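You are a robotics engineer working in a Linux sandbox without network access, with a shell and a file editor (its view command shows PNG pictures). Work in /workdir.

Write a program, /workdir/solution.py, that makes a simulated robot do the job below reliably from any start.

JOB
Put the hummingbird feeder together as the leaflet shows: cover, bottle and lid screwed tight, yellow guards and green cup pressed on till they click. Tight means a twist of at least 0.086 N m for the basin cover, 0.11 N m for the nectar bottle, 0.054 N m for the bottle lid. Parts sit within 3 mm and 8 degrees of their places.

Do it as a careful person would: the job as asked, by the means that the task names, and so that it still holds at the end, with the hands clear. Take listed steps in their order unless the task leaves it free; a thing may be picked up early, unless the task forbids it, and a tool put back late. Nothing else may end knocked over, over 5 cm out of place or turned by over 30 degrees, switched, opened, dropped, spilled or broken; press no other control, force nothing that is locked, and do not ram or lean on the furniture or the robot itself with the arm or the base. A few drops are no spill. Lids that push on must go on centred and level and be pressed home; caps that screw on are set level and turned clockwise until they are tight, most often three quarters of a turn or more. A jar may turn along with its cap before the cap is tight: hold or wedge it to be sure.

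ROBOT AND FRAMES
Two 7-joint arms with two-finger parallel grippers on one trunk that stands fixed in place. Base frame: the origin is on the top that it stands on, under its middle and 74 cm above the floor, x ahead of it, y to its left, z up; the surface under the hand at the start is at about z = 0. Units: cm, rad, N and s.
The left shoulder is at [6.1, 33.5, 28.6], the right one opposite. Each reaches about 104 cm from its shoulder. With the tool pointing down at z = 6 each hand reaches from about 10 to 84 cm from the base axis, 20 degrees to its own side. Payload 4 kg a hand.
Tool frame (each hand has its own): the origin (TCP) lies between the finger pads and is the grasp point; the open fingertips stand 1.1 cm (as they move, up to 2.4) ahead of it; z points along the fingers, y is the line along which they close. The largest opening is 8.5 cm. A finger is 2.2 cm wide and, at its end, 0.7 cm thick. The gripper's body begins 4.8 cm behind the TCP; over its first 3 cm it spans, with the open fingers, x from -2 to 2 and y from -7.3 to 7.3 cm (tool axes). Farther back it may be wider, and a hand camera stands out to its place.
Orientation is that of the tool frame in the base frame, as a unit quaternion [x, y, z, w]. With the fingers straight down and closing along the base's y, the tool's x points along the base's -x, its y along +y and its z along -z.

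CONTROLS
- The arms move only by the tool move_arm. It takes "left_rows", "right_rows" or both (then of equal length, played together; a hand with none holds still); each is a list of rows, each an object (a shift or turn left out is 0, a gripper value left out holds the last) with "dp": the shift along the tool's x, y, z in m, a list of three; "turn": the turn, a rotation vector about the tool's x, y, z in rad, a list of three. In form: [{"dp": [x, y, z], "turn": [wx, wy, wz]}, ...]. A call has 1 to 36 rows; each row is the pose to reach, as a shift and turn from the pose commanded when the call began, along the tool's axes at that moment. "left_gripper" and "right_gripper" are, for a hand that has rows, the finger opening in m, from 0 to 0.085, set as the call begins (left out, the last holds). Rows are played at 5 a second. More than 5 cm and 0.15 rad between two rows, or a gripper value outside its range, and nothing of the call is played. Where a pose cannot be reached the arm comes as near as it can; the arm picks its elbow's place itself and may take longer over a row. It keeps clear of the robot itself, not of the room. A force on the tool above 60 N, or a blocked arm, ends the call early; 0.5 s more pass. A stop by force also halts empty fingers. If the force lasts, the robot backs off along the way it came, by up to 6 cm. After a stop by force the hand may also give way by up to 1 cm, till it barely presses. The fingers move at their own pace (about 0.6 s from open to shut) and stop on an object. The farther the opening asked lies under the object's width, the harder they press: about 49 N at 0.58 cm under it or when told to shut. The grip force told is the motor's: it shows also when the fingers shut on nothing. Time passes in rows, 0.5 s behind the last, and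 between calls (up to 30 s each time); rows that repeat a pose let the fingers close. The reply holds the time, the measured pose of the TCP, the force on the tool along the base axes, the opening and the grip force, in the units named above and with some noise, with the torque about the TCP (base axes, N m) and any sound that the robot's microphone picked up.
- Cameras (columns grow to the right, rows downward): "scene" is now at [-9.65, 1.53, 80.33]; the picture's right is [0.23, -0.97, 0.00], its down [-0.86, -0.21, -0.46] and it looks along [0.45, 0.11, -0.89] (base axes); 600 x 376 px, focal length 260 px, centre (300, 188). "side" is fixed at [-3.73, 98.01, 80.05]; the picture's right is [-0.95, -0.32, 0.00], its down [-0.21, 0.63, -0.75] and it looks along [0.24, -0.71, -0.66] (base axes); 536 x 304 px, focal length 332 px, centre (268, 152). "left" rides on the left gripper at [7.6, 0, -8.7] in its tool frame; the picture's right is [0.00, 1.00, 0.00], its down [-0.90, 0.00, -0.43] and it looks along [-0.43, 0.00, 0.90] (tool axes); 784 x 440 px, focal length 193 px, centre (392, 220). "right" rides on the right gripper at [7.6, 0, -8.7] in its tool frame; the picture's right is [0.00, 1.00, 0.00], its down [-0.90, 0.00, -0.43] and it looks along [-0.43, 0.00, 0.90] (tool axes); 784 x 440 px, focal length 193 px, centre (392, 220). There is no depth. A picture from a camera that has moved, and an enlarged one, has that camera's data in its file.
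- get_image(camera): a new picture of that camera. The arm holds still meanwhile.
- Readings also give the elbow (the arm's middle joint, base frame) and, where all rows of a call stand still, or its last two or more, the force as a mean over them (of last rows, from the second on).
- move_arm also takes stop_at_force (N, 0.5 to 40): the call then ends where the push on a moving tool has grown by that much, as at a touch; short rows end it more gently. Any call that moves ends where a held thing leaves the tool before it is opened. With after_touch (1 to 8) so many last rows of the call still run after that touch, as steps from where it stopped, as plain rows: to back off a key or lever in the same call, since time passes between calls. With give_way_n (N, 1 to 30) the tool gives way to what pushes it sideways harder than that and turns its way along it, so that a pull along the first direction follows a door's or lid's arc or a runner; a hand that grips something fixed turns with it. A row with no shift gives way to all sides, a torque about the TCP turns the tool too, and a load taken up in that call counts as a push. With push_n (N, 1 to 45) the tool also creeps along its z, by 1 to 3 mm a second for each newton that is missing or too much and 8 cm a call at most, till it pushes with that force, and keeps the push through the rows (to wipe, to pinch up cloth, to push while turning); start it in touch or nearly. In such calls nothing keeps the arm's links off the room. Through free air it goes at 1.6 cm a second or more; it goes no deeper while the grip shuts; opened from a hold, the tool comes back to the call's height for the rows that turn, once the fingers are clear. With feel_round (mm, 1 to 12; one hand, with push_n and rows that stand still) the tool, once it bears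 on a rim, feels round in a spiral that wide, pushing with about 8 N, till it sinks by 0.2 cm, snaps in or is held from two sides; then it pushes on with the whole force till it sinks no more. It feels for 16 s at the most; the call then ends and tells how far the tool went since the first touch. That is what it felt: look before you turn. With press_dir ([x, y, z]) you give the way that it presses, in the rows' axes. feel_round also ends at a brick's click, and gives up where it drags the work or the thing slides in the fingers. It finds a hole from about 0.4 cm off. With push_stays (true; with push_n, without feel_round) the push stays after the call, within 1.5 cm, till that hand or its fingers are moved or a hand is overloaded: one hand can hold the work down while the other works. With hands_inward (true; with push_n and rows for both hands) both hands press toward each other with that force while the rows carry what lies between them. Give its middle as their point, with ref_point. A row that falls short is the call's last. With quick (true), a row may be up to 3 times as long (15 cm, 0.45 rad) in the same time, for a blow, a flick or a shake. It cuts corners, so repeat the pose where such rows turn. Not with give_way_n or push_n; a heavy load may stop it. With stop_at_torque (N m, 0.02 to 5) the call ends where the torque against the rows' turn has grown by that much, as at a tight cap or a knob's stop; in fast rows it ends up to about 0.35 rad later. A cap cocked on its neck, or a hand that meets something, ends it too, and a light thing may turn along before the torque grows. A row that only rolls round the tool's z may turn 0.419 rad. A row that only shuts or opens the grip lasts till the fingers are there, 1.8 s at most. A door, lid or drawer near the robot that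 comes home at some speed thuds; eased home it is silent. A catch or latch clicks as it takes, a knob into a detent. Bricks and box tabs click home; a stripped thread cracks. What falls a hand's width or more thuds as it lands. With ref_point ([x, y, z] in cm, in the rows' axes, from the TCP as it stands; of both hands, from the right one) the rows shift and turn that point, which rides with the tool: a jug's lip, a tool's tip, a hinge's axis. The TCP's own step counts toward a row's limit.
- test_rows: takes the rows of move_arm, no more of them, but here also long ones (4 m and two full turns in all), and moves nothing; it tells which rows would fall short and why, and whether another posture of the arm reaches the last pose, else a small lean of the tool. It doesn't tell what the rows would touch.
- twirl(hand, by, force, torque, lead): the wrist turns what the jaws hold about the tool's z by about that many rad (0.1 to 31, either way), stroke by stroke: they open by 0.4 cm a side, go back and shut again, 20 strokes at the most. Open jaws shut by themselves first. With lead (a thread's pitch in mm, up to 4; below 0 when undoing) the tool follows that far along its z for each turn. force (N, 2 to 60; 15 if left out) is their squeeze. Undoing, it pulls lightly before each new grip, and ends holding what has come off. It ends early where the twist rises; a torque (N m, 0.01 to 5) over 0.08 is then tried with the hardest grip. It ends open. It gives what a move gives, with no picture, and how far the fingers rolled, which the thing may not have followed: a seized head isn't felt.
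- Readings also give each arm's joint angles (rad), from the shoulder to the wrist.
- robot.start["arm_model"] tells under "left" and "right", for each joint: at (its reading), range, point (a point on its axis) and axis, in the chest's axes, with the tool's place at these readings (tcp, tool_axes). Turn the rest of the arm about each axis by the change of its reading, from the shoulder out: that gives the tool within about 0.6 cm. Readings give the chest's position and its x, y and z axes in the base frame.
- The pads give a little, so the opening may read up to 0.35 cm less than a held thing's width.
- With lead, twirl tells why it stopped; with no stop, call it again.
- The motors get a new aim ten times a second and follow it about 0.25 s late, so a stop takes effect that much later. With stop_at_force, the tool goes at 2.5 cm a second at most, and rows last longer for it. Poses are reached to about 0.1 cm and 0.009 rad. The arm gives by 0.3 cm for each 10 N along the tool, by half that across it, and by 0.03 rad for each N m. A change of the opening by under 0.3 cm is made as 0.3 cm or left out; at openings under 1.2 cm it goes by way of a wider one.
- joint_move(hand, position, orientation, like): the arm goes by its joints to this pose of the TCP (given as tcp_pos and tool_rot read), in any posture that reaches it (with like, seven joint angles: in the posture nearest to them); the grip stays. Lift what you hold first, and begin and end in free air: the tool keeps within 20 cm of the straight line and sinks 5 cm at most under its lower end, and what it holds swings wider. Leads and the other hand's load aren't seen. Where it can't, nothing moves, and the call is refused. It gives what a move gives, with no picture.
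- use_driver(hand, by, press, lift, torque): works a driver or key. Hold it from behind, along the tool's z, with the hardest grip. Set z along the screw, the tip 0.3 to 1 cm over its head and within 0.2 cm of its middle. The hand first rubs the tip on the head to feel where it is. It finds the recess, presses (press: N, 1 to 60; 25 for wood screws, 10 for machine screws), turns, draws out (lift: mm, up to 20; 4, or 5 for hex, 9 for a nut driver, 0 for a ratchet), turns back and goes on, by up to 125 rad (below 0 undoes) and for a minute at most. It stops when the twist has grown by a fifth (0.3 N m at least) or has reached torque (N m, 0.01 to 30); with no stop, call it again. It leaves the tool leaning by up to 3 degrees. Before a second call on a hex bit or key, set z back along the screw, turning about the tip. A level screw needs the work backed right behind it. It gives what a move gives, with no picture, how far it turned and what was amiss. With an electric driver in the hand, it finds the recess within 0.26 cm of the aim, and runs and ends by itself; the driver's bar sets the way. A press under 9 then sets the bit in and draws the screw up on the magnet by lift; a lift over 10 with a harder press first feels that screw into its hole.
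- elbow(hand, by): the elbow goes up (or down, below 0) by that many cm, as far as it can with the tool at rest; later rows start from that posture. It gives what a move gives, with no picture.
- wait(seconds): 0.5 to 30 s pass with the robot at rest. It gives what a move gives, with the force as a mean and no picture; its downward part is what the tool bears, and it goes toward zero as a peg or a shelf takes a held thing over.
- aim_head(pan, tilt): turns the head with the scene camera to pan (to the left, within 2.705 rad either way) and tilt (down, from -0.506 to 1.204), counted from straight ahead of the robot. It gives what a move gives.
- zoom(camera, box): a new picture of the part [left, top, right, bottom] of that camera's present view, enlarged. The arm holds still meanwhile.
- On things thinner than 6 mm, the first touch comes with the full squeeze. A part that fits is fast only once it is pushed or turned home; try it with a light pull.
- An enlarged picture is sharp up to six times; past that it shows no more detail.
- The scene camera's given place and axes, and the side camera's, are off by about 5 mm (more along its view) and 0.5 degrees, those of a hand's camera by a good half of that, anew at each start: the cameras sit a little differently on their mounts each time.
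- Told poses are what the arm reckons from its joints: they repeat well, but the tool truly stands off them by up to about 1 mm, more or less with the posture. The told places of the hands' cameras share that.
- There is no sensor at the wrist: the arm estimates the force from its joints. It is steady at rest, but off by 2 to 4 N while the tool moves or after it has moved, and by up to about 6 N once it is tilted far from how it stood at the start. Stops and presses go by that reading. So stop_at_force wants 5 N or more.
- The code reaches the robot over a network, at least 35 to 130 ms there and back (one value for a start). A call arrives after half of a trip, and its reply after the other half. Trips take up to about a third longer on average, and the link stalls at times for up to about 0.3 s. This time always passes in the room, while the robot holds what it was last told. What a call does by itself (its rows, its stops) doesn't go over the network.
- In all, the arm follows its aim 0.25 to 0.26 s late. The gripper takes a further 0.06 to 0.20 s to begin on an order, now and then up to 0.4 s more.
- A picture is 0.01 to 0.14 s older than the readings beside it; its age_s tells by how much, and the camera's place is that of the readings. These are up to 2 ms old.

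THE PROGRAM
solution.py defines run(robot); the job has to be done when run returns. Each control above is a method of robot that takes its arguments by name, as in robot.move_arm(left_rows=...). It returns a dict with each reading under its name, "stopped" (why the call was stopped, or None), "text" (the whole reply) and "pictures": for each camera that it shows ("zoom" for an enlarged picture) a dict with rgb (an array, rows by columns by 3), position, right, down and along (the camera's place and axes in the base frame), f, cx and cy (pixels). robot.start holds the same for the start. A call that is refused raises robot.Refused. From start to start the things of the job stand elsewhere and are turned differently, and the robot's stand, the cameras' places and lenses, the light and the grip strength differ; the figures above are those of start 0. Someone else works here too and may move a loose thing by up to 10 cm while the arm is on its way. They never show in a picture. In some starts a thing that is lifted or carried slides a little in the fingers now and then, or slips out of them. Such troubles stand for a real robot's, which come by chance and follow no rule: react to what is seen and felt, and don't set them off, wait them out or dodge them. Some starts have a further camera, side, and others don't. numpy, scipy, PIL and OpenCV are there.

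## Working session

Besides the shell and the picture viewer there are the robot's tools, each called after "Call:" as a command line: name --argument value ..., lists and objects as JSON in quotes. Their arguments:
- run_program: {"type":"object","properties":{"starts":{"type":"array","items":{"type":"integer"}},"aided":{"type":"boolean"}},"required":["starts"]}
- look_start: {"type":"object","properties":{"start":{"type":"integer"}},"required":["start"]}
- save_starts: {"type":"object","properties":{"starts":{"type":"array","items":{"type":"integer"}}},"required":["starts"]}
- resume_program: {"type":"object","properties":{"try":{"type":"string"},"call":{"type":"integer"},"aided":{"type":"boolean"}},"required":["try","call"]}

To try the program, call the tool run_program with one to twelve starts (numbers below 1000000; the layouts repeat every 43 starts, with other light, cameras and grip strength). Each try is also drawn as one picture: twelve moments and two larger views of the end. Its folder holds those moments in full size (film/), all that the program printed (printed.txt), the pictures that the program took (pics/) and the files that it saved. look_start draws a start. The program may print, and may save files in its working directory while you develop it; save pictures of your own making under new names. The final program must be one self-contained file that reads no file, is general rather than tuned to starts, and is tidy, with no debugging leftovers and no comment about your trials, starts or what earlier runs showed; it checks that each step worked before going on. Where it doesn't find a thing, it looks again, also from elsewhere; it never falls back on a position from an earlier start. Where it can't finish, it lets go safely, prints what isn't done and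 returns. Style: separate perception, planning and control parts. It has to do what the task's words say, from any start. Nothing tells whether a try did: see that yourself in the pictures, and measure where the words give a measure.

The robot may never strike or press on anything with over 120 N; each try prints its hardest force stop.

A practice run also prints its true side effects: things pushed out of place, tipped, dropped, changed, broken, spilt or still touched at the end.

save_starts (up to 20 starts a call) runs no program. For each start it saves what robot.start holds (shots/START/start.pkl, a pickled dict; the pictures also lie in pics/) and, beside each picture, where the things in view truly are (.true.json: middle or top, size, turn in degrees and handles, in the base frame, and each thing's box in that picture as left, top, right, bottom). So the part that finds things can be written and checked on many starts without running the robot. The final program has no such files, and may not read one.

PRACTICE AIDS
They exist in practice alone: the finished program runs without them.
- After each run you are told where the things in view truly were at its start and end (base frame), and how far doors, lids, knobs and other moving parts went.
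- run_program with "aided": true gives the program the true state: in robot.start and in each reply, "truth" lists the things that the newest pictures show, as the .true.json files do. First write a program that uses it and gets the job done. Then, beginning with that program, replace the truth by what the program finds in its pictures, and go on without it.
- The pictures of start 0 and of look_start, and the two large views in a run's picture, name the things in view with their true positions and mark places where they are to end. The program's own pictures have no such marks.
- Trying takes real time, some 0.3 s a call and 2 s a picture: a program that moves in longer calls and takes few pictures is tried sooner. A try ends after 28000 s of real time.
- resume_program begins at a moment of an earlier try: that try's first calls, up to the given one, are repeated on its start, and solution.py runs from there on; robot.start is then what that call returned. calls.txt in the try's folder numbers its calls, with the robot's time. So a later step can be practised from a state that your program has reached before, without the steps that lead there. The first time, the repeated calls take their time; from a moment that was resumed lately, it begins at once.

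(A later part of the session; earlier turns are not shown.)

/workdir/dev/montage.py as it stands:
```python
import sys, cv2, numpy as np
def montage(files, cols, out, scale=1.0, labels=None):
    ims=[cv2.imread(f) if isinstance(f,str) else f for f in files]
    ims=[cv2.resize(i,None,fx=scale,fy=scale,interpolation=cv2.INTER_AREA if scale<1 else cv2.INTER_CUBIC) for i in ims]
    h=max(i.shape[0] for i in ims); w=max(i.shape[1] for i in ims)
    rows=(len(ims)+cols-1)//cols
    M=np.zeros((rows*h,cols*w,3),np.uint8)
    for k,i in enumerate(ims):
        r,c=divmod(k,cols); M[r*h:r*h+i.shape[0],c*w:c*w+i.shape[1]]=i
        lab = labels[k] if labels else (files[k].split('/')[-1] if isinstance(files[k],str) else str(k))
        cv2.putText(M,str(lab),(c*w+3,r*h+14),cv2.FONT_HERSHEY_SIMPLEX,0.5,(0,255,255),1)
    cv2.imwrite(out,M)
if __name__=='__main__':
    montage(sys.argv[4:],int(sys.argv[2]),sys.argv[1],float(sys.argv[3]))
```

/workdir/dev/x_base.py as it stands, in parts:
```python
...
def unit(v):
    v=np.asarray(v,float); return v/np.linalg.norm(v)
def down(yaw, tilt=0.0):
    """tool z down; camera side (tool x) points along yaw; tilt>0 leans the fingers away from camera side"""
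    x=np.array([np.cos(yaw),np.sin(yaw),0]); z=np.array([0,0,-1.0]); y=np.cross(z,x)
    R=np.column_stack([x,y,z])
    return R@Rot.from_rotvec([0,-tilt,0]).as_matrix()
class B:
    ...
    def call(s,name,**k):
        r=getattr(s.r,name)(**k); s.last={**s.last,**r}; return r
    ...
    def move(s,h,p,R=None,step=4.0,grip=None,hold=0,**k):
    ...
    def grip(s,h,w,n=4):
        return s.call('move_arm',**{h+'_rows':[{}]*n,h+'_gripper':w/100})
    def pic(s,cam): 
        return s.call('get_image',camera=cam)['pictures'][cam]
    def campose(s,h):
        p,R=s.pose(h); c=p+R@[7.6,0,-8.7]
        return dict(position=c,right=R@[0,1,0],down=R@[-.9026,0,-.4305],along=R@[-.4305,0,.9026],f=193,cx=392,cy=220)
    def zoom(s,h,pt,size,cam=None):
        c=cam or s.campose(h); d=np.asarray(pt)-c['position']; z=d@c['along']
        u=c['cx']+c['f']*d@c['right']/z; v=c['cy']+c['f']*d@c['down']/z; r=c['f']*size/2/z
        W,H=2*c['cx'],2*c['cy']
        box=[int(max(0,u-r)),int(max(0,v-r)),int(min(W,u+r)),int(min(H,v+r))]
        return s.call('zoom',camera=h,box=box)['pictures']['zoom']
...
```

View /workdir/view/m.png

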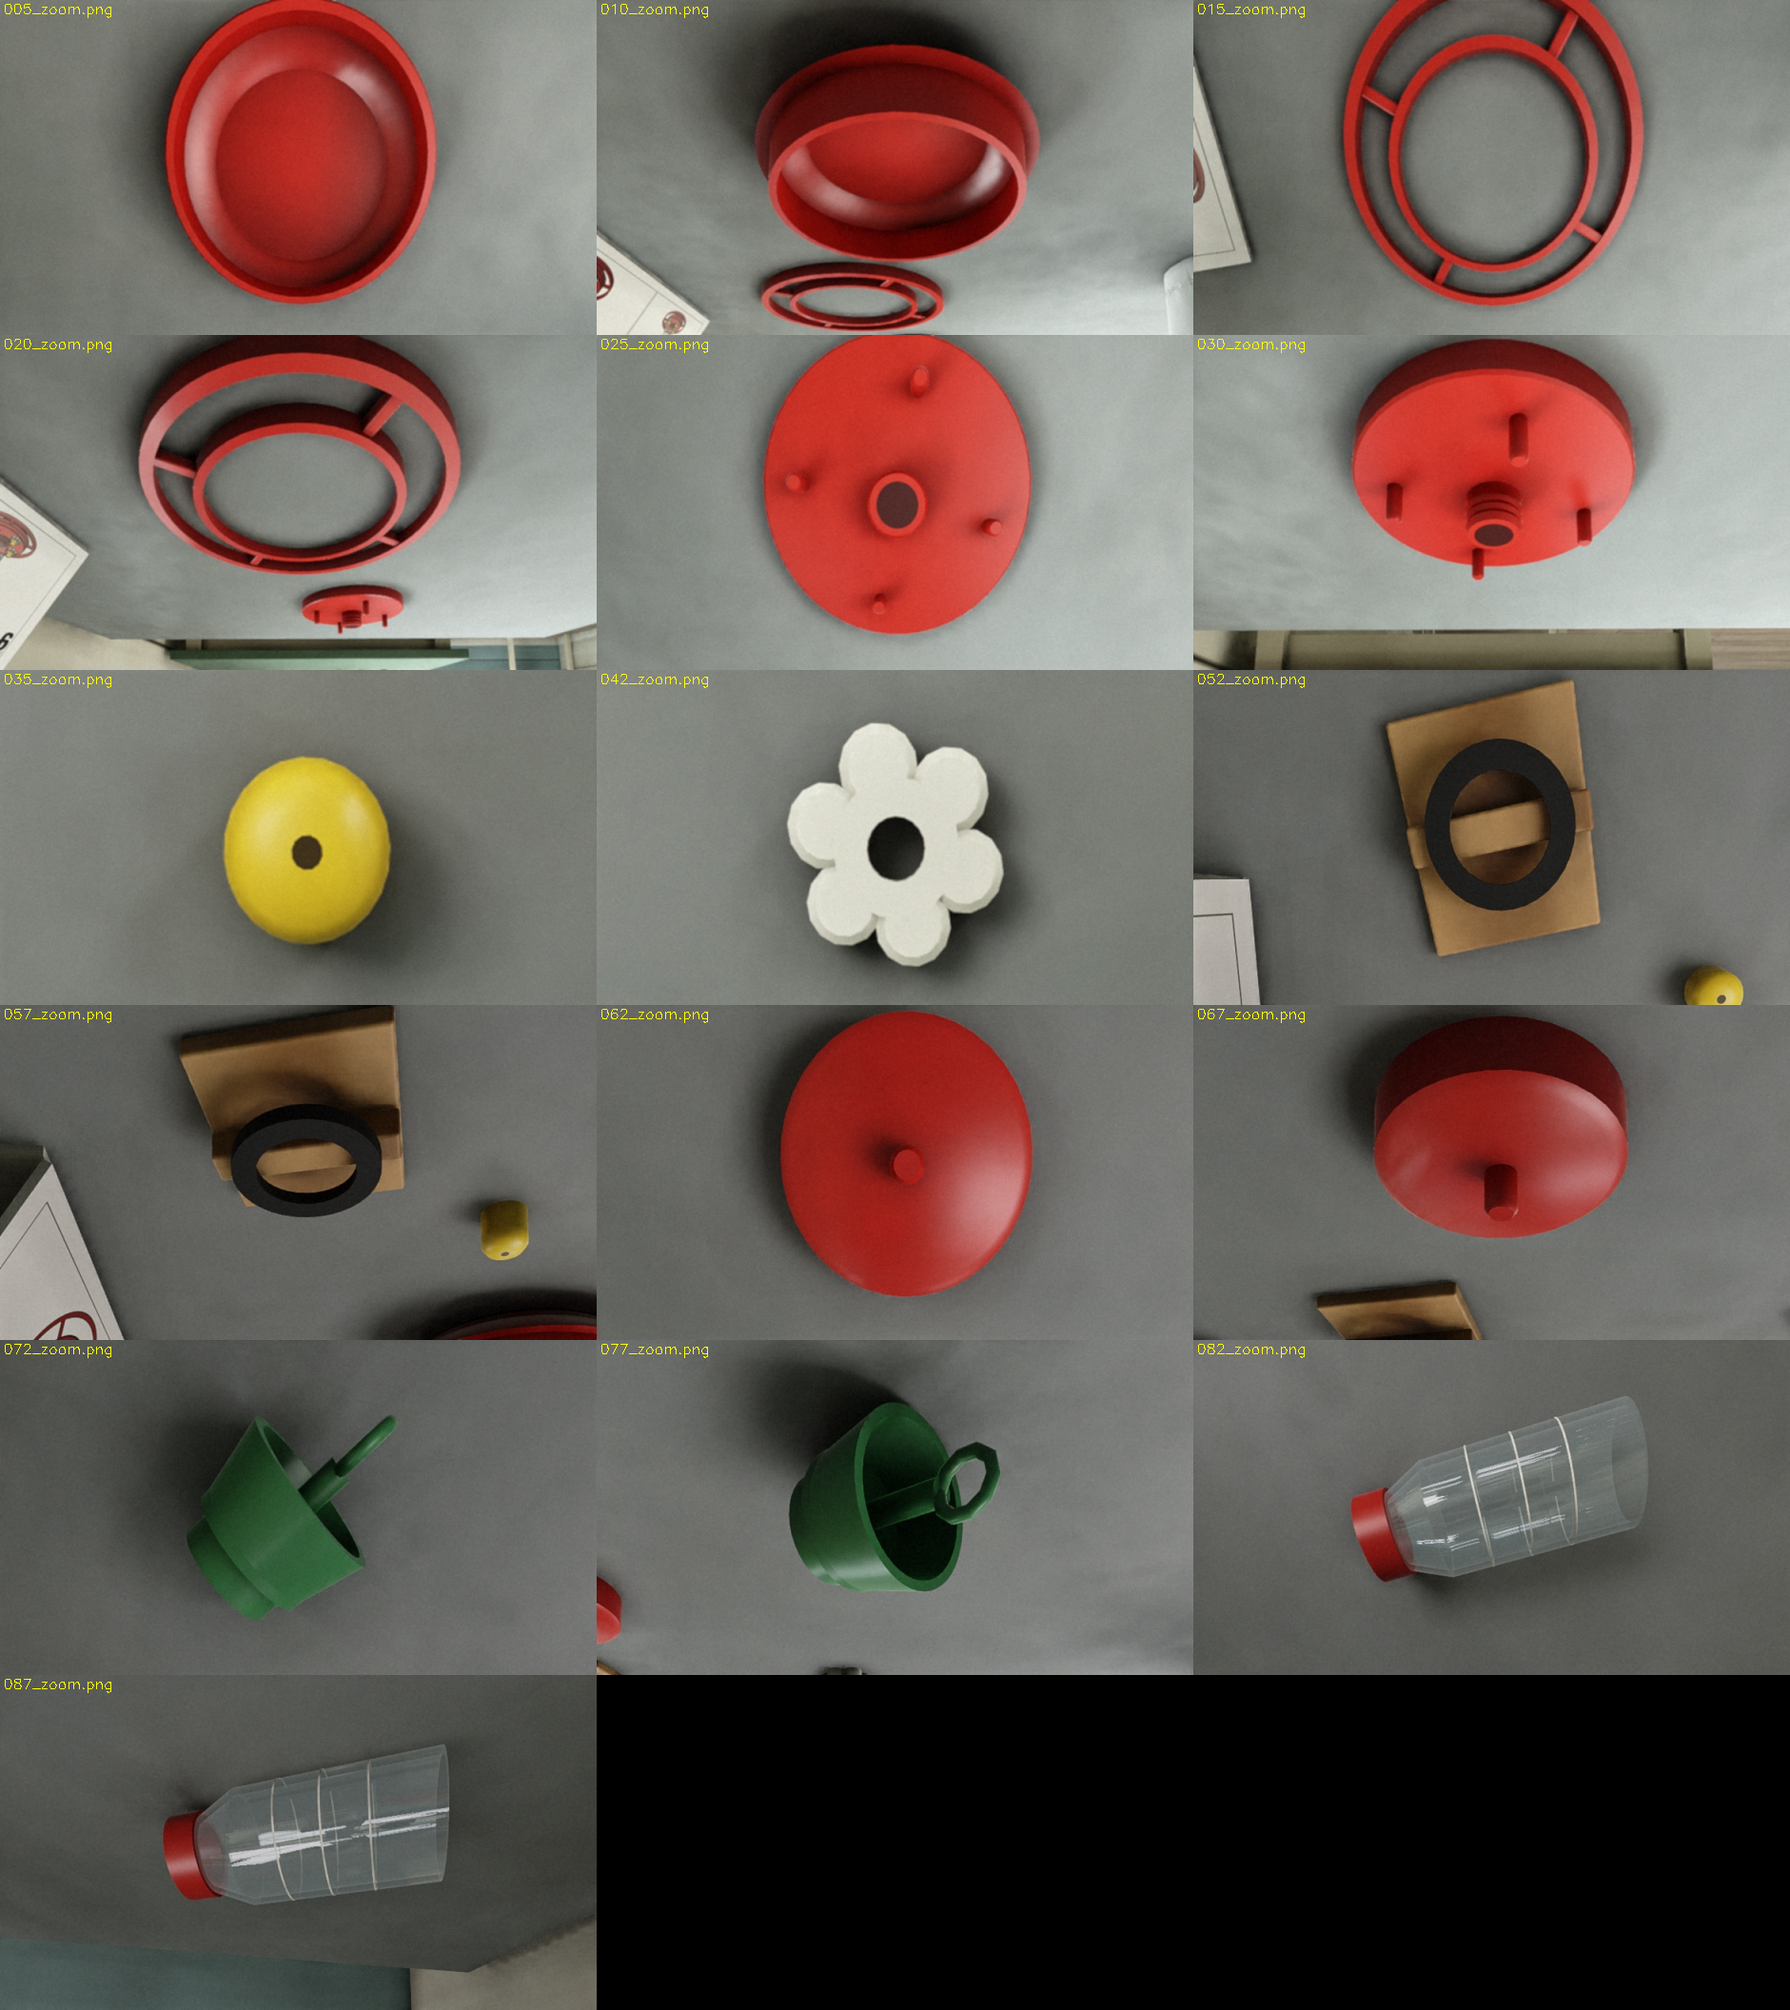

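```bash
cd /workdir; head -12 runs/006_start0/printed.txt | cut -c1-200; ls runs/006_start0/pics | grep zoom.png; cat runs/006_start0/pics/0*5_zoom.json
```

```text
[{'name': 'feeder basin', 'centre': [32.6, 19.2, 1.7], 'size': [12.4, 12.4, 3.4], 'yaw': -111.0, 'tilt': 0, 'foot_top_z': [0.0, 3.4]}, {'name': 'perch ring', 'centre': [36.8, 41.0, 0.5], 'size': [17.4
basin 1.5707963267948966 5.8 [ 0.05 -0.02 -0.06] [0.391, 0.218, 0.171, 2.3, -0.016, 0.634, 1.363]
basin 0.6108652381980153 11.0 [-0.04 -0.01 -0.01] [1.218, 0.88, 0.302, 1.564, 0.305, 1.574, 0.515]
ring 1.5707963267948966 18.4 [ 0.02  0.03 -0.03] [-0.272, 0.368, 0.234, 2.124, -0.091, 0.649, 2.128]
ring 0.6108652381980153 25.6 [-0.07  0.07 -0.08] [0.934, 0.745, 0.393, 2.073, 0.625, 1.077, 0.513]
cover 1.5707963267948966 34.0 [-0.04 -0.    0.  ] [-1.197, 0.517, -0.346, 1.84, 0.267, 0.803, 2.281]
cover 0.6108652381980153 40.4 [-0.02 -0.03 -0.02] [-2.225, -1.012, -1.848, 2.475, 0.225, 0.126, 1.442]
guard 1.5707963267948966 54.6 [ 0.07  0.06 -0.04] [1.585, 0.59, 0.951, 1.984, -0.66, 0.866, -2.159]
guard refused it found no way there; nothing moved
flower 1.5707963267948966 59.0 [-0.06  0.01 -0.01] [1.597, 0.677, 0.923, 1.836, -0.686, 0.949, -2.253]
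flower refused it found no way there; nothing moved
seal 1.5707963267948966 72.6 [-0.1   0.09  0.08] [1.086, 0.791, 0.429, 1.304, -0.367, 1.094, -2.18]
005_zoom.png
010_zoom.png
015_zoom.png
020_zoom.png
025_zoom.png
030_zoom.png
035_zoom.png
042_zoom.png
052_zoom.png
057_zoom.png
062_zoom.png
067_zoom.png
072_zoom.png
077_zoom.png
082_zoom.png
087_zoom.png
{"position": [32.54, 19.25, 21.64], "right": [-1.0, 0.0042, 0.0024], "down": [0.0048, 0.8898, 0.4563], "along": [-0.0002, 0.4564, -0.8899], "f": 521.0, "cx": 393.3, "cy": 488.6, "age_s": 0.022}{"position": [36.84, 41.08, 20.43], "right": [-1.0, -0.0069, 0.0015], "down": [-0.0055, 0.8889, 0.458], "along": [-0.0045, 0.458, -0.889], "f": 389.5, "cx": 392.0, "cy": 423.9, "age_s": 0.049}{"position": [30.49, 60.64, 21.44], "right": [-1.0, -0.0014, 0.0014], "down": [-0.0006, 0.8879, 0.46], "along": [-0.0018, 0.46, -0.8879], "f": 521.0, "cx": 396.0, "cy": 491.3, "age_s": 0.051}{"position": [27.27, 8.09, 20.56], "right": [0.9513, 0.3082, 0.0026], "down": [0.272, -0.8437, 0.4628], "along": [0.1449, -0.4396, -0.8865], "f": 2573.2, "cx": 418.7, "cy": 1560.0, "age_s": 0.052}
```

```bash
cd /workdir; cat > dev/pic.py <<'EOF'
import json, cv2, numpy as np
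def load(path):
    path=path.replace('.png','').replace('.json','')
    p={k:(np.array(v) if isinstance(v,list) else v) for k,v in json.load(open(path+'.json')).items()}
    p['rgb']=cv2.imread(path+'.png')[:,:,::-1].copy()
    return p
def proj(p,X):
    d=np.asarray(X,float)-p['position']; z=d@p['along']
    return np.stack([p['cx']+p['f']*(d@p['right'])/z, p['cy']+p['f']*(d@p['down'])/z],-1)
def rect(p,o,u,v,ur,vr,S,grid=1.0):
    a=np.arange(ur[0],ur[1],1/S); b=np.arange(vr[1],vr[0],-1/S)
    X=np.array(o)+a[None,:,None]*np.array(u)+b[:,None,None]*np.array(v)
    m=proj(p,X).astype(np.float32)-0.5
    im=cv2.remap(p['rgb'],m[...,0],m[...,1],cv2.INTER_CUBIC)[:,:,::-1].copy()
    im=(255*(im/255.)**0.75).astype(np.uint8)
    ov=im.copy()
    for g in np.arange(np.ceil(ur[0]/grid)*grid,ur[1],grid):
        x=int(round((g-ur[0])*S)); cv2.line(ov,(x,0),(x,im.shape[0]),(255,255,0),1); cv2.putText(im,'%g'%g,(x+1,im.shape[0]-3),0,0.4,(255,0,0),1)
    for g in np.arange(np.ceil(vr[0]/grid)*grid,vr[1],grid):
        y=int(round((vr[1]-g)*S)); cv2.line(ov,(0,y),(im.shape[1],y),(255,255,0),1); cv2.putText(im,'%g'%g,(1,y-2),0,0.4,(255,0,0),1)
    return cv2.addWeighted(im,0.75,ov,0.25,0)
EOF
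cat > /tmp/a.py <<'EOF'
import sys; sys.path.insert(0,'dev')
from pic import *; from montage import montage
D='runs/006_start0/pics/'
def side(n,c,w,zr,S):
    p=load(D+'%03d_zoom'%n); d=np.array([c[0],c[1],0])-p['position']; d[2]=0; d/=np.linalg.norm(d)
    return rect(p,[c[0],c[1],0],[d[1],-d[0],0],[0,0,1],(-w,w),zr,S)
def top(n,c,w,S,yaw=0,h=None):
    p=load(D+'%03d_zoom'%n); a=np.radians(yaw); h=h or w
    return rect(p,c,[np.cos(a),np.sin(a),0],[-np.sin(a),np.cos(a),0],(-w,w),(-h,h),S)
ims=[side(10,[32.6,19.2],7.5,(-6,7),42),side(30,[30.6,60.6],7.5,(-6,7),42),side(67,[39.9,-7.5],3.75,(-3,3.5),84),
 top(15,[36.8,41,1],9.3,33,106,8.3),top(72,[24.1,-17,2.2],4,78,40,3.5),top(82,[46.4,-31.1,2.6],7.5,42,13,6.5)]
montage(ims,3,'view/m.png')
EOF
python3 /tmp/a.py
```

```text
(no output)
```

View /workdir/view/m.png

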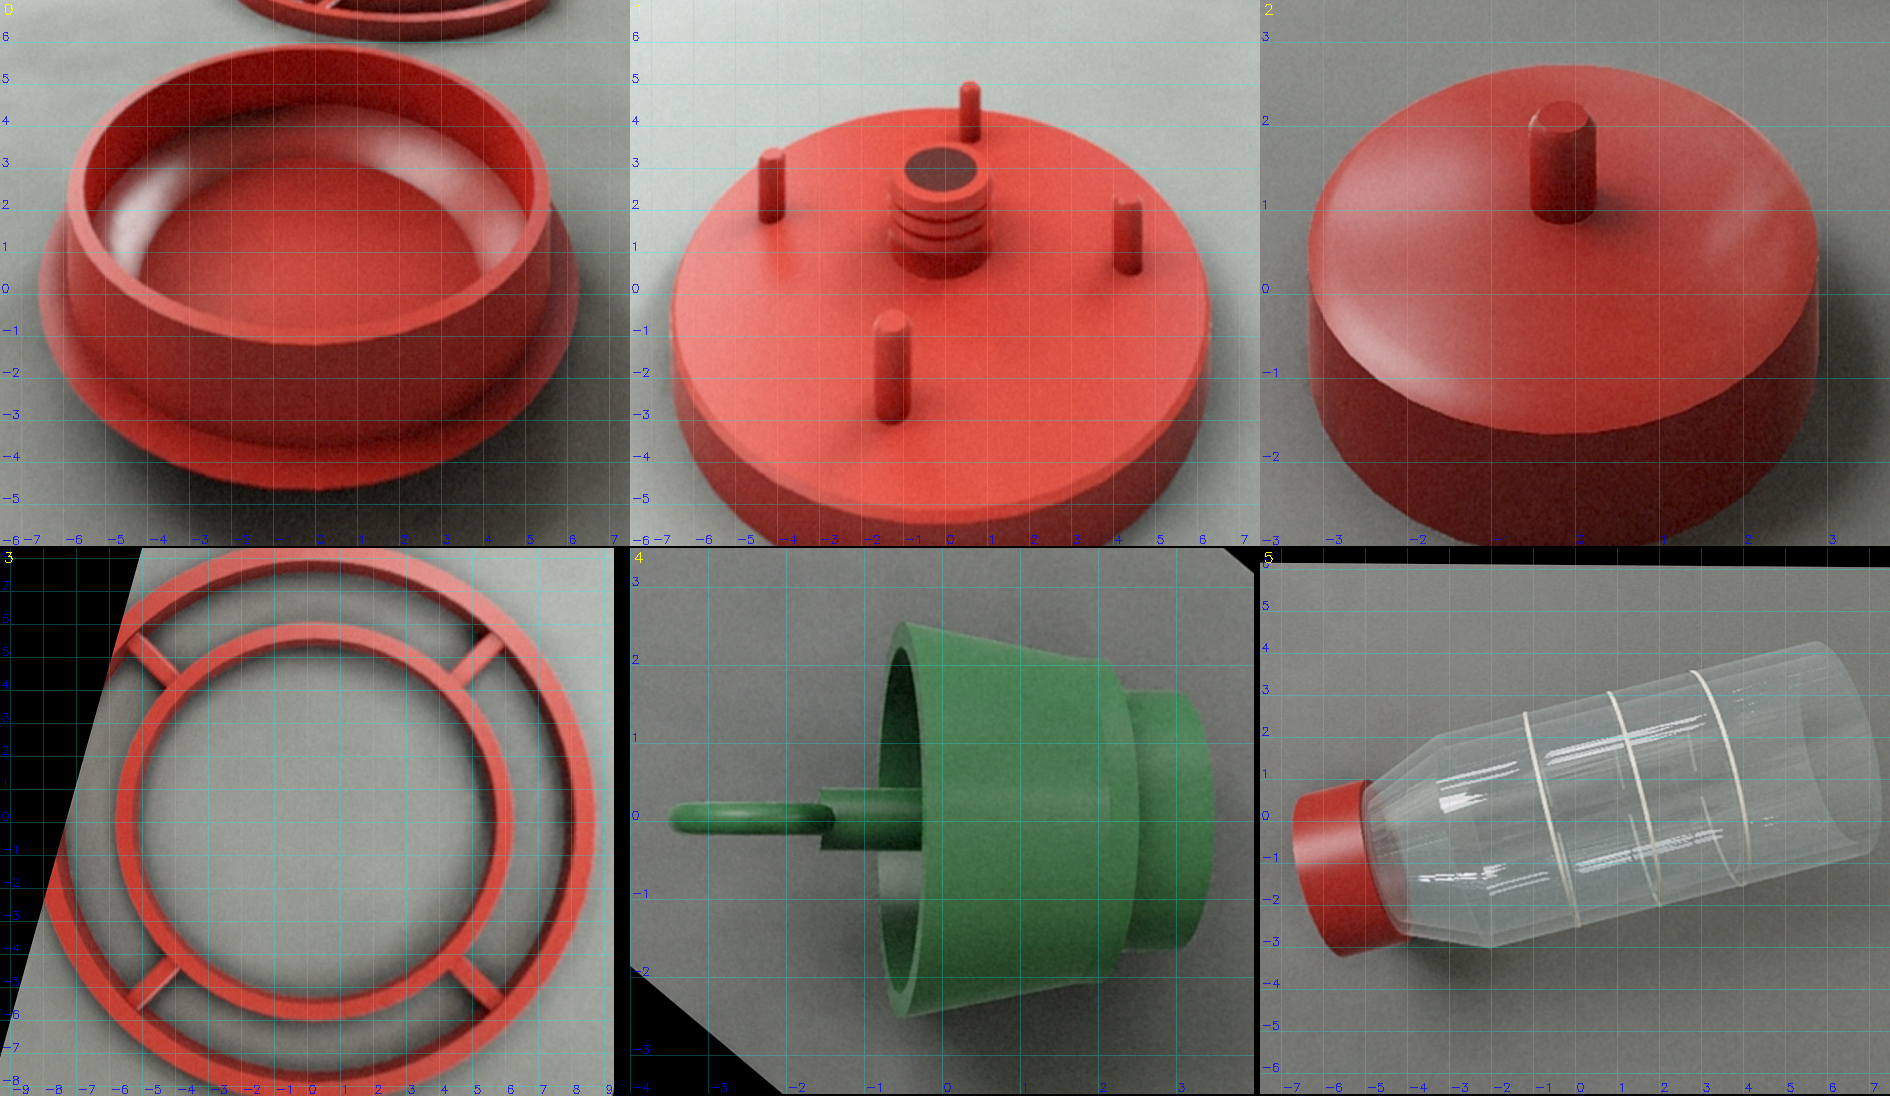

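```bash
cd /workdir; cat >> dev/x_base.py <<'EOF'
def ext(w): return 2.4-(5.715-np.sqrt(5.715**2-(w/2-0.55)**2))
def frame(z,x):
    z=unit(z); x=unit(np.asarray(x,float)-z*(z@np.asarray(x,float))); return np.column_stack([x,np.cross(z,x),z])
def jm(b,h,p,R,like=None):
    k={} if like is None else {'like':list(like)}
    return b.call('joint_move',hand=h,position=[float(v) for v in p],orientation=list(Rot.from_matrix(R).as_quat()),**k)
def st(b,h,tag=''):
    l=b.last; print(tag,'t',l['t'],'p',l[h+'_tcp_pos'],'F',l[h+'_ft_force'],'T',l[h+'_torque'],'w',l[h+'_grip_width'],'g',l[h+'_grasp_force'],l['stopped'])
EOF
cat dev/x_base.py > solution.py; cat >> solution.py <<'EOF'
def run(robot):
    b=B(robot); h='right'; o='left'
    b.move(o,[40,20,40]); jm(b,o,[35,24,28],frame([0,-1,0],[0,0,1]))
    cam=b.campose(o)['position']; show=cam+[0,-19,0]
    items=[('flower',[51.0,-4.2],167,2.7,0.1,6),('guard',[36.5,8.0],180,1.5,0.4,6),('seal',[43.2,3.5],11+180,4.0,0.9,7),('lid',[39.9,-7.5],180,6.0,0.2,9),('moat',[24.1,-17.0],220,4.6,1.2,10),('bottle',[46.4,-31.1],205,5.2,1.2,16)]
    for name,xy,yaw,w,tip,size in items:
        R=down(np.radians(yaw)); z=tip+ext(w)
        b.move(h,[*xy,14],R,grip=min(8.5,w+1.6)); b.move(h,[*xy,z+1.5],R); b.move(h,[*xy,z],R,step=1); st(b,h,name)
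        b.grip(h,w-0.7 if name!='seal' else 3.7,6); st(b,h,' shut')
        b.move(h,[*xy,14],R); st(b,h,' up')
        b.pic(h)
        b.move(h,show+[0,0,2],down(-np.pi/2)); b.zoom(o,show,size)
        if name in('moat','bottle'):
            b.move(h,show+[0,0,1.5],frame([0,0,-1],[0,-1,0])); 
            b.move(h,show+[0,0,1.5],frame([0,0,-1],[-1,0,0])); b.zoom(o,show,size)
        else:
            b.move(h,show+[0,-2,0],frame([0,1,-0.25],[0,0,-1])); b.zoom(o,show,size)
        b.move(h,show+[0,-5,0],down(-np.pi/2))
        b.move(h,[*xy,14],R); b.move(h,[*xy,z+1.5],R); b.move(h,[*xy,z+0.05],R,step=1); b.grip(h,min(8.5,w+1.6)); b.move(h,[*xy,14],R)
    b.move(h,show+[0,0,2],down(-np.pi/2))
    for w in (8.5,5,2,0):
        b.grip(h,w,6); st(b,h); b.zoom(o,show+[0,0,4],16)
    b.move(h,show+[0,0,2],down(np.pi)); b.zoom(o,show+[0,0,12],32)
EOF
cat > dev/last.sh <<'EOF'
#!/bin/bash
ls -d /workdir/runs/* | sort -t/ -k4 -n | tail -${1:-1}
EOF
chmod +x dev/last.sh
```

```text
(no output)
```

Call:
run_program --starts '[0]' --aided true

```text
start 0: the program ran to its end; ended at 168 s after 111 calls; force stops 0; side effects: none; picture: runs/007_start0/film.png
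truly, at the start (base frame, cm): feeder basin middle [32.6, 19.2, 1.7], turned -111.0 degrees; perch ring middle [36.8, 41.0, 0.5], turned 106.0 degrees; port flower middle [51.0, -4.2, 0.4], turned 167.0 degrees; port flower middle [26.0, -25.6, 0.4], turned -123.0 degrees; port flower middle [52.5, -13.0, 0.4], turned -135.0 degrees; port flower middle [27.4, 2.6, 0.4], turned 2.0 degrees; seal ring middle [43.2, 3.5, 1.5], turned -79.0 degrees; basin cover middle [30.6, 60.6, 1.5], turned 168.0 degrees; bee guard middle [36.5, 8.0, 0.7], turned 98.0 degrees; bee guard middle [22.5, 6.1, 0.7], turned -76.0 degrees; bee guard middle [27.3, 7.9, 0.7], turned 96.0 degrees; nectar bottle middle [46.4, -31.1, 2.6], turned 13.0 degrees; bottle lid middle [39.9, -7.5, 1.2], turned -120.0 degrees; ant moat middle [24.1, -17.0, 2.4], turned 40.0 degrees; drying block middle [43.2, 3.5, 0.7], turned -79.0 degrees; leaflet middle [61.6, 25.0, 13.3], turned -94.0 degrees
truly, at the end (base frame, cm): feeder basin middle [32.6, 19.2, 1.7], turned -111.0 degrees; perch ring middle [36.8, 41.0, 0.5], turned 106.0 degrees; port flower middle [51.0, -4.3, 0.4], turned 167.0 degrees; port flower middle [26.0, -25.6, 0.4], turned -123.0 degrees; port flower middle [52.5, -13.0, 0.4], turned -135.0 degrees; port flower middle [27.4, 2.6, 0.4], turned 2.0 degrees; seal ring middle [42.3, 6.9, 0.6], turned 109.0 degrees; basin cover middle [30.6, 60.6, 1.5], turned 168.0 degrees; bee guard middle [36.5, 8.0, 0.7], turned 98.0 degrees; bee guard middle [13.8, -28.9, 0.7], turned -139.0 degrees; bee guard middle [22.5, 6.1, 0.7], turned -76.0 degrees; bee guard middle [27.3, 7.9, 0.7], turned 96.0 degrees; nectar bottle middle [46.4, -31.3, 2.6], turned -64.0 degrees; bottle lid middle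 [39.9, -7.7, 1.2], turned -123.0 degrees; ant moat middle [23.7, -16.7, 2.4], turned 95.0 degrees; leaflet middle [61.6, 25.0, 13.3], turned -94.0 degrees
flower t 10.1 p [50.99, -4.18, 2.46] F [-0.4, 0.7, 1.0] T [0.03, 0.04, 0.13] w 4.28 g 0.1 None
 shut t 12.1 p [50.98, -4.17, 2.46] F [-0.4, 0.7, 1.1] T [0.03, 0.05, 0.13] w 2.71 g 47.6 None
 up t 13.4 p [51.02, -4.34, 14.03] F [-0.5, 1.3, -1.2] T [-0.11, -0.06, -0.01] w 2.71 g 47.9 None
guard t 34.6 p [37.71, 6.58, 8.55] F [0.1, 1.7, 2.1] T [-0.28, -0.02, 0.01] w 3.13 g 0.0 None
 shut t 36.6 p [37.7, 6.58, 8.55] F [0.1, 1.6, 2.0] T [-0.26, -0.02, 0.01] w 0.85 g 0.0 None
 up t 37.4 p [37.2, 6.93, 10.37] F [0.0, 1.5, -0.8] T [-0.22, -0.03, 0.07] w 0.85 g 0.1 None
seal t 58.0 p [43.21, 3.47, 3.08] F [-0.7, 1.8, 1.6] T [-0.22, -0.16, 0.05] w 5.63 g 0.0 None
 shut t 60.0 p [43.19, 3.52, 3.07] F [-0.6, 1.8, 1.6] T [-0.19, -0.15, 0.06] w 3.75 g 0.7 None
 up t 61.3 p [43.24, 3.49, 14.09] F [0.5, 0.7, -1.0] T [0.06, 0.27, -0.18] w 3.73 g 0.4 None
lid t 81.1 p [39.96, -7.53, 2.01] F [0.1, 0.9, 1.6] T [0.08, 0.15, 0.06] w 7.59 g 0.1 None
 shut t 83.2 p [39.99, -7.42, 2.15] F [0.2, 0.1, 4.0] T [0.13, 0.06, 0.03] w 5.96 g 47.4 None
 up t 84.4 p [39.86, -7.56, 13.98] F [0.4, 2.5, -1.0] T [-0.29, -0.04, 0.01] w 5.91 g 47.3 None
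moat t 107.3 p [24.2, -16.89, 3.44] F [0.3, -0.2, 0.8] T [0.02, -0.08, 0.08] w 6.21 g 0.1 None
 shut t 109.5 p [24.19, -16.89, 3.46] F [0.4, -0.3, 2.1] T [0.02, -0.07, 0.07] w 4.97 g 45.2 None
 up t 110.8 p [24.01, -17.06, 13.99] F [-0.3, 1.9, 0.5] T [-0.32, -0.04, -0.07] w 4.97 g 44.9 None
bottle t 132.9 p [46.52, -31.14, 3.29] F [-1.7, 1.3, 1.6] T [-0.18, -0.14, 0.0] w 6.81 g 0.1 None
 shut t 135.1 p [46.52, -31.15, 3.3] F [-2.0, 1.3, 2.5] T [-0.16, -0.11, 0.0] w 5.2 g 47.6 None
 up t 136.3 p [46.37, -31.06, 14.06] F [-1.7, 2.3, -1.0] T [-0.26, -0.2, -0.05] w 5.2 g 47.6 None
 t 159.0 p [34.96, 13.72, 37.52] F [-0.7, 1.4, 1.4] T [-0.07, -0.16, -0.19] w 8.51 g 0.0 None
 t 161.3 p [34.96, 13.71, 37.52] F [-0.5, 2.1, 0.7] T [-0.26, -0.12, -0.11] w 5.04 g 0.1 None
 t 163.5 p [34.96, 13.71, 37.52] F [-0.4, 2.1, 0.7] T [-0.27, -0.11, -0.1] w 2.05 g 0.1 None
 t 165.8 p [34.96, 13.71, 37.52] F [-0.4, 2.1, 0.7] T [-0.27, -0.11, -0.1] w 0.0 g 35.8 None
```

```bash
cd /workdir; R=$(dev/last.sh); echo $R; python3 dev/montage.py view/m.png 3 0.8 $R/pics/*zoom.png
```

```text
/workdir/runs/007_start0
```

View /workdir/view/m.png

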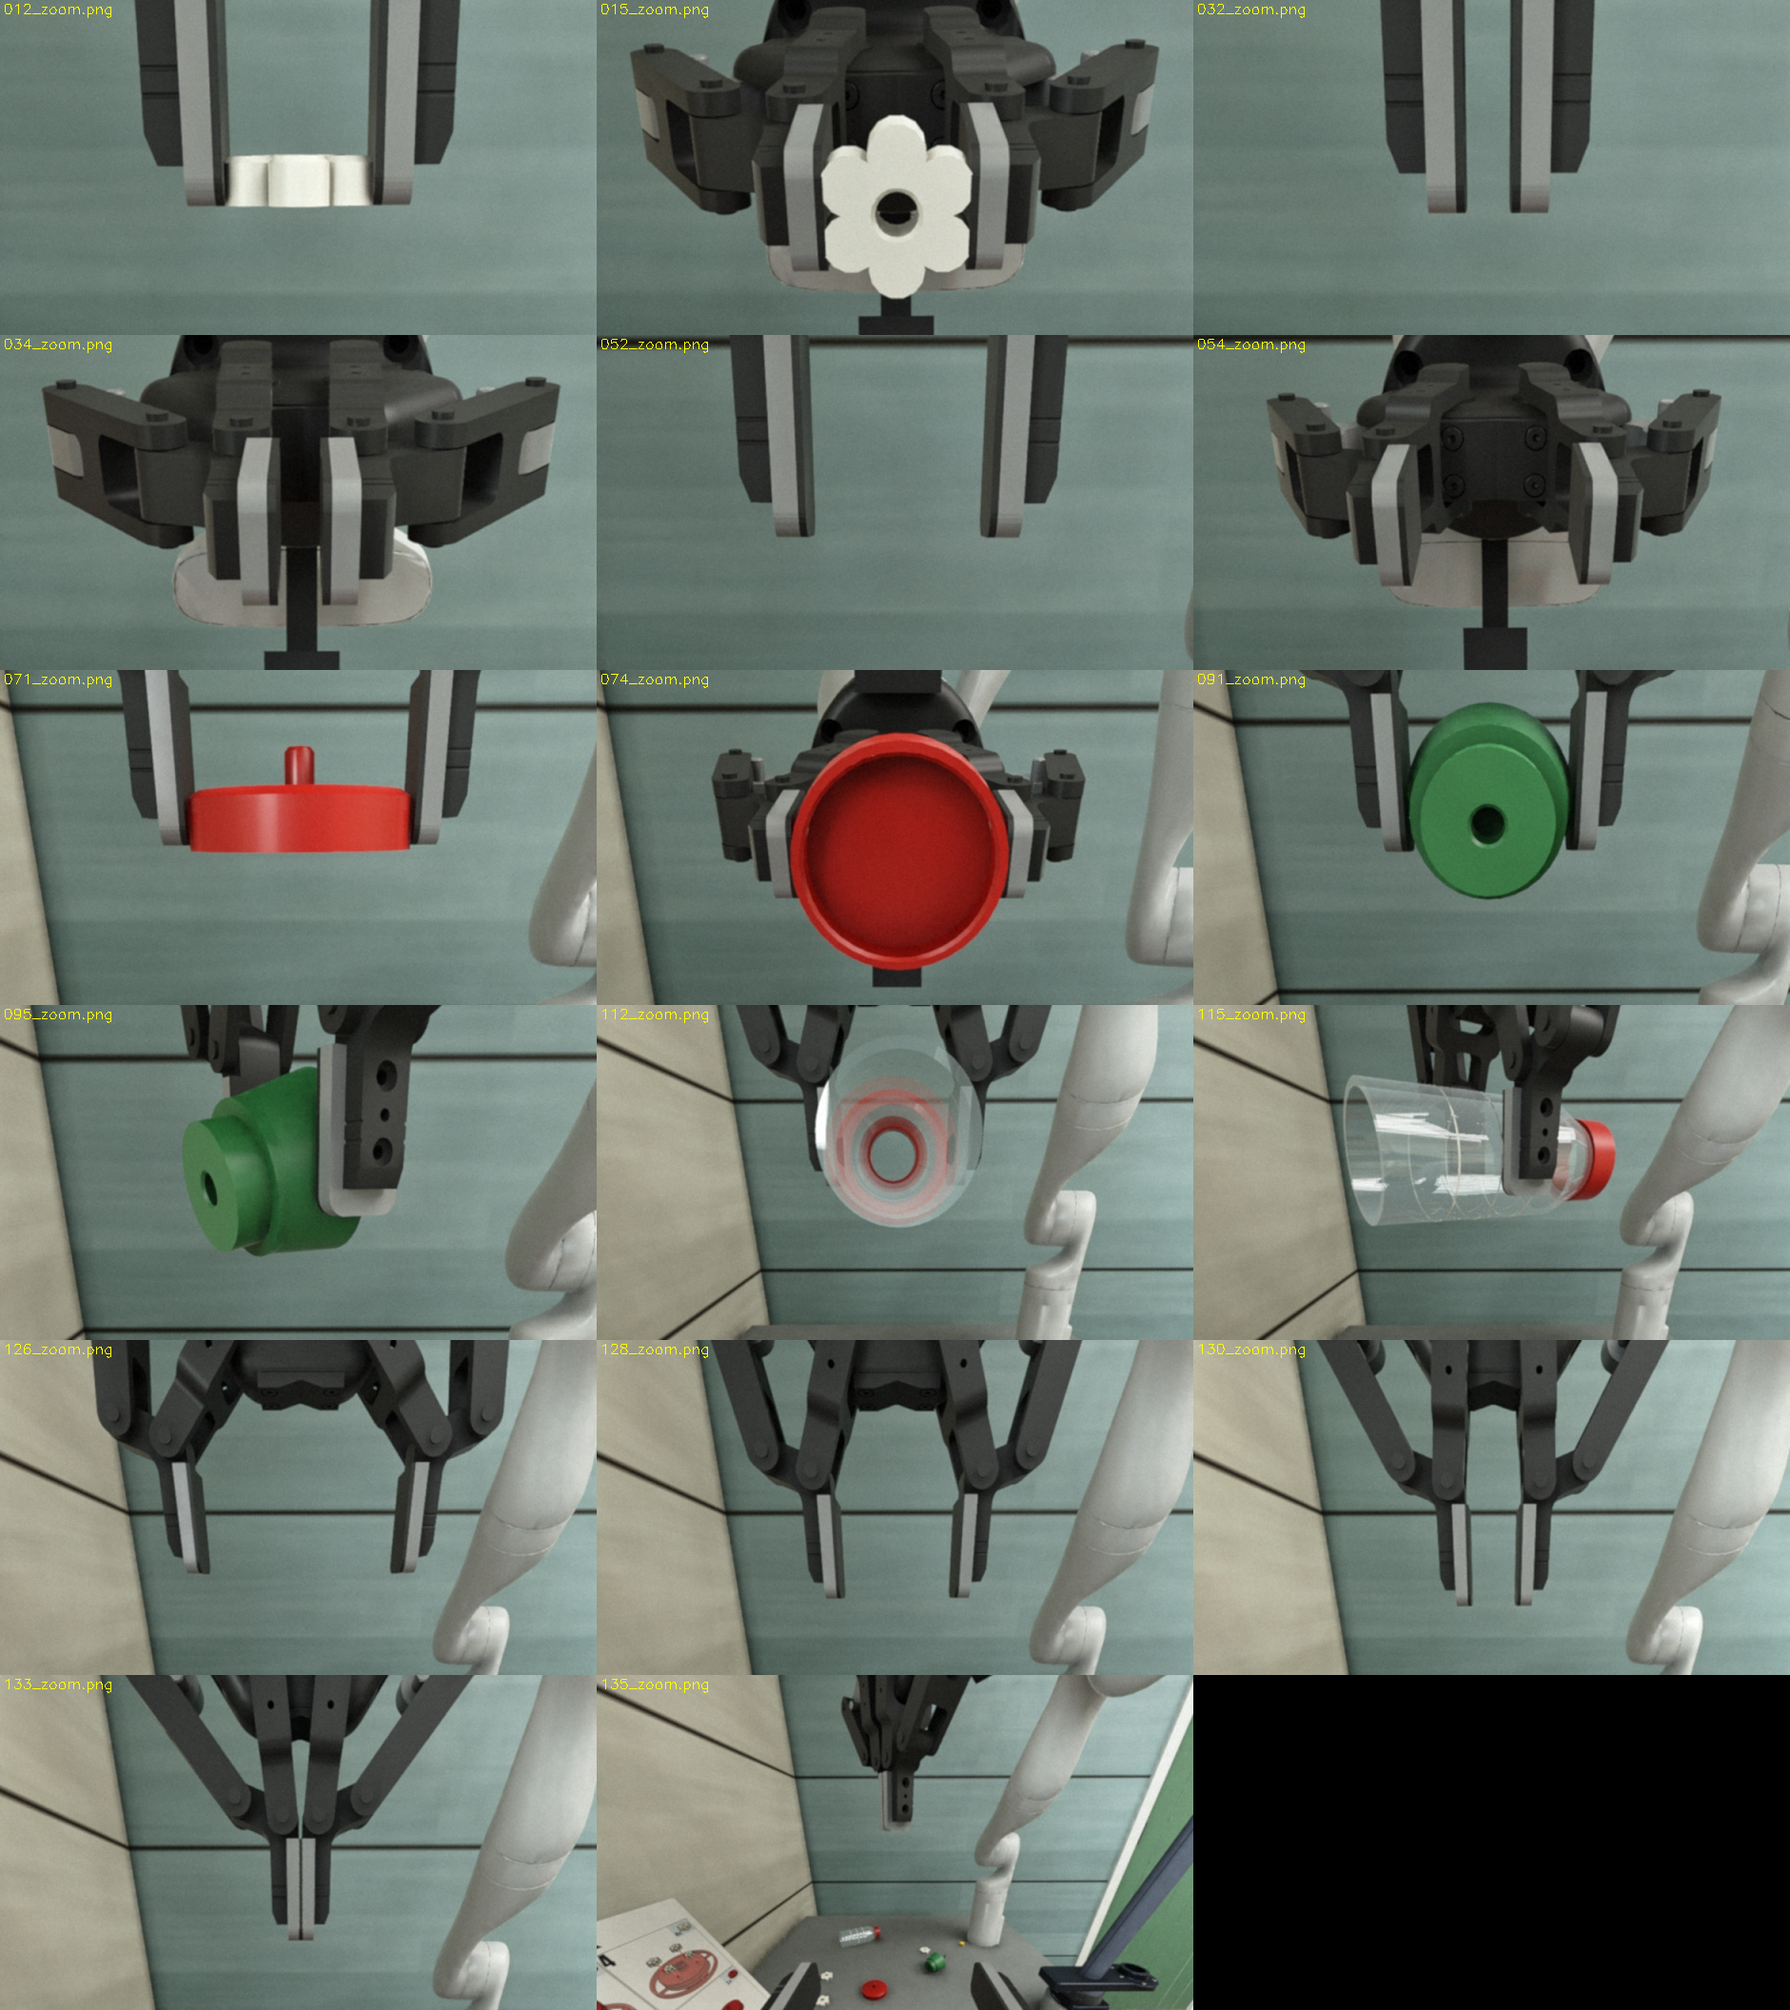

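```bash
cd /workdir
cat >> dev/x_base.py <<'EOF'
def tr(b,*names):
    for t in b.last.get('truth',[]):
        if t['name'] in names: print('   truth',{k:v for k,v in t.items() if k not in('size','box')})
def extra(r):
    skip=('t:','left_','right_','chest','head')
    print('   ',' | '.join(l for l in r['text'].split('\n') if not l.startswith(skip)))
EOF
cat dev/x_base.py > solution.py; cat >> solution.py <<'EOF'
def run(robot):
    b=B(robot); h='left'; o='right'
    C=np.array([32.6,19.2,0]); ring=np.array([36.8,41.0,0]); cov=np.array([30.6,60.6,0])
    jm(b,o,[36,-12,14],frame([-0.1,1,-0.15],[0,0,1]))
    a=np.radians(106); u=np.array([np.cos(a),np.sin(a),0]); R=down(a+np.pi/2); z=0.15+2.4
    g=ring+8.28*u
    b.move(h,g+[0,0,14],R,grip=1.7); b.move(h,g+[0,0,z+1.5]); b.move(h,g+[0,0,z],step=0.7); st(b,h,'ring')
    b.grip(h,0,6); st(b,h,'shut'); b.move(h,g+[0,0,z+5]); b.pic(h); tr(b,'perch ring')
    g=C+8.28*u
    b.move(h,g+[0,0,z+5],R); b.zoom(o,C+[0,0,4],24); b.pic(h); tr(b,'perch ring')
    r=b.move(h,g+[0,0,z],step=0.5,stop_at_force=6); st(b,h,'down'); extra(r)
    b.grip(h,1.7); b.move(h,g+[0,0,14]); b.zoom(o,C+[0,0,2],20); b.pic(h); tr(b,'perch ring','feeder basin')
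    R=down(np.radians(168+45)); z=1.5+ext(2.3)
    b.move(h,cov+[0,0,14],R,grip=3.6); b.move(h,cov+[0,0,z+2]); b.move(h,cov+[0,0,z],step=0.7); st(b,h,'cover')
    b.grip(h,0,6); st(b,h,'shut'); b.move(h,cov+[0,0,z+6]); b.pic(h); tr(b,'basin cover')
    b.move(h,C+[0,0,z+6],R); b.move(h,C+[0,0,z+4],R); b.zoom(o,C+[0,0,4],20); b.pic(h); tr(b,'basin cover'); st(b,h,'over')
    r=b.move(h,C+[0,0,z+1.5],step=0.2,stop_at_force=6); st(b,h,'down'); extra(r)
    b.zoom(o,C+[0,0,3],20); b.pic(h); tr(b,'basin cover','feeder basin')
    for i in range(9):
        r=b.call('move_arm',left_rows=[{'turn':[0,0,0.1*k]} for k in range(1,7)],push_n=10); st(b,h,'turn%d'%i); extra(r)
        b.pic(h); tr(b,'basin cover','feeder basin')
    b.zoom(o,C+[0,0,3],20)
EOF
```

```text
(no output)
```

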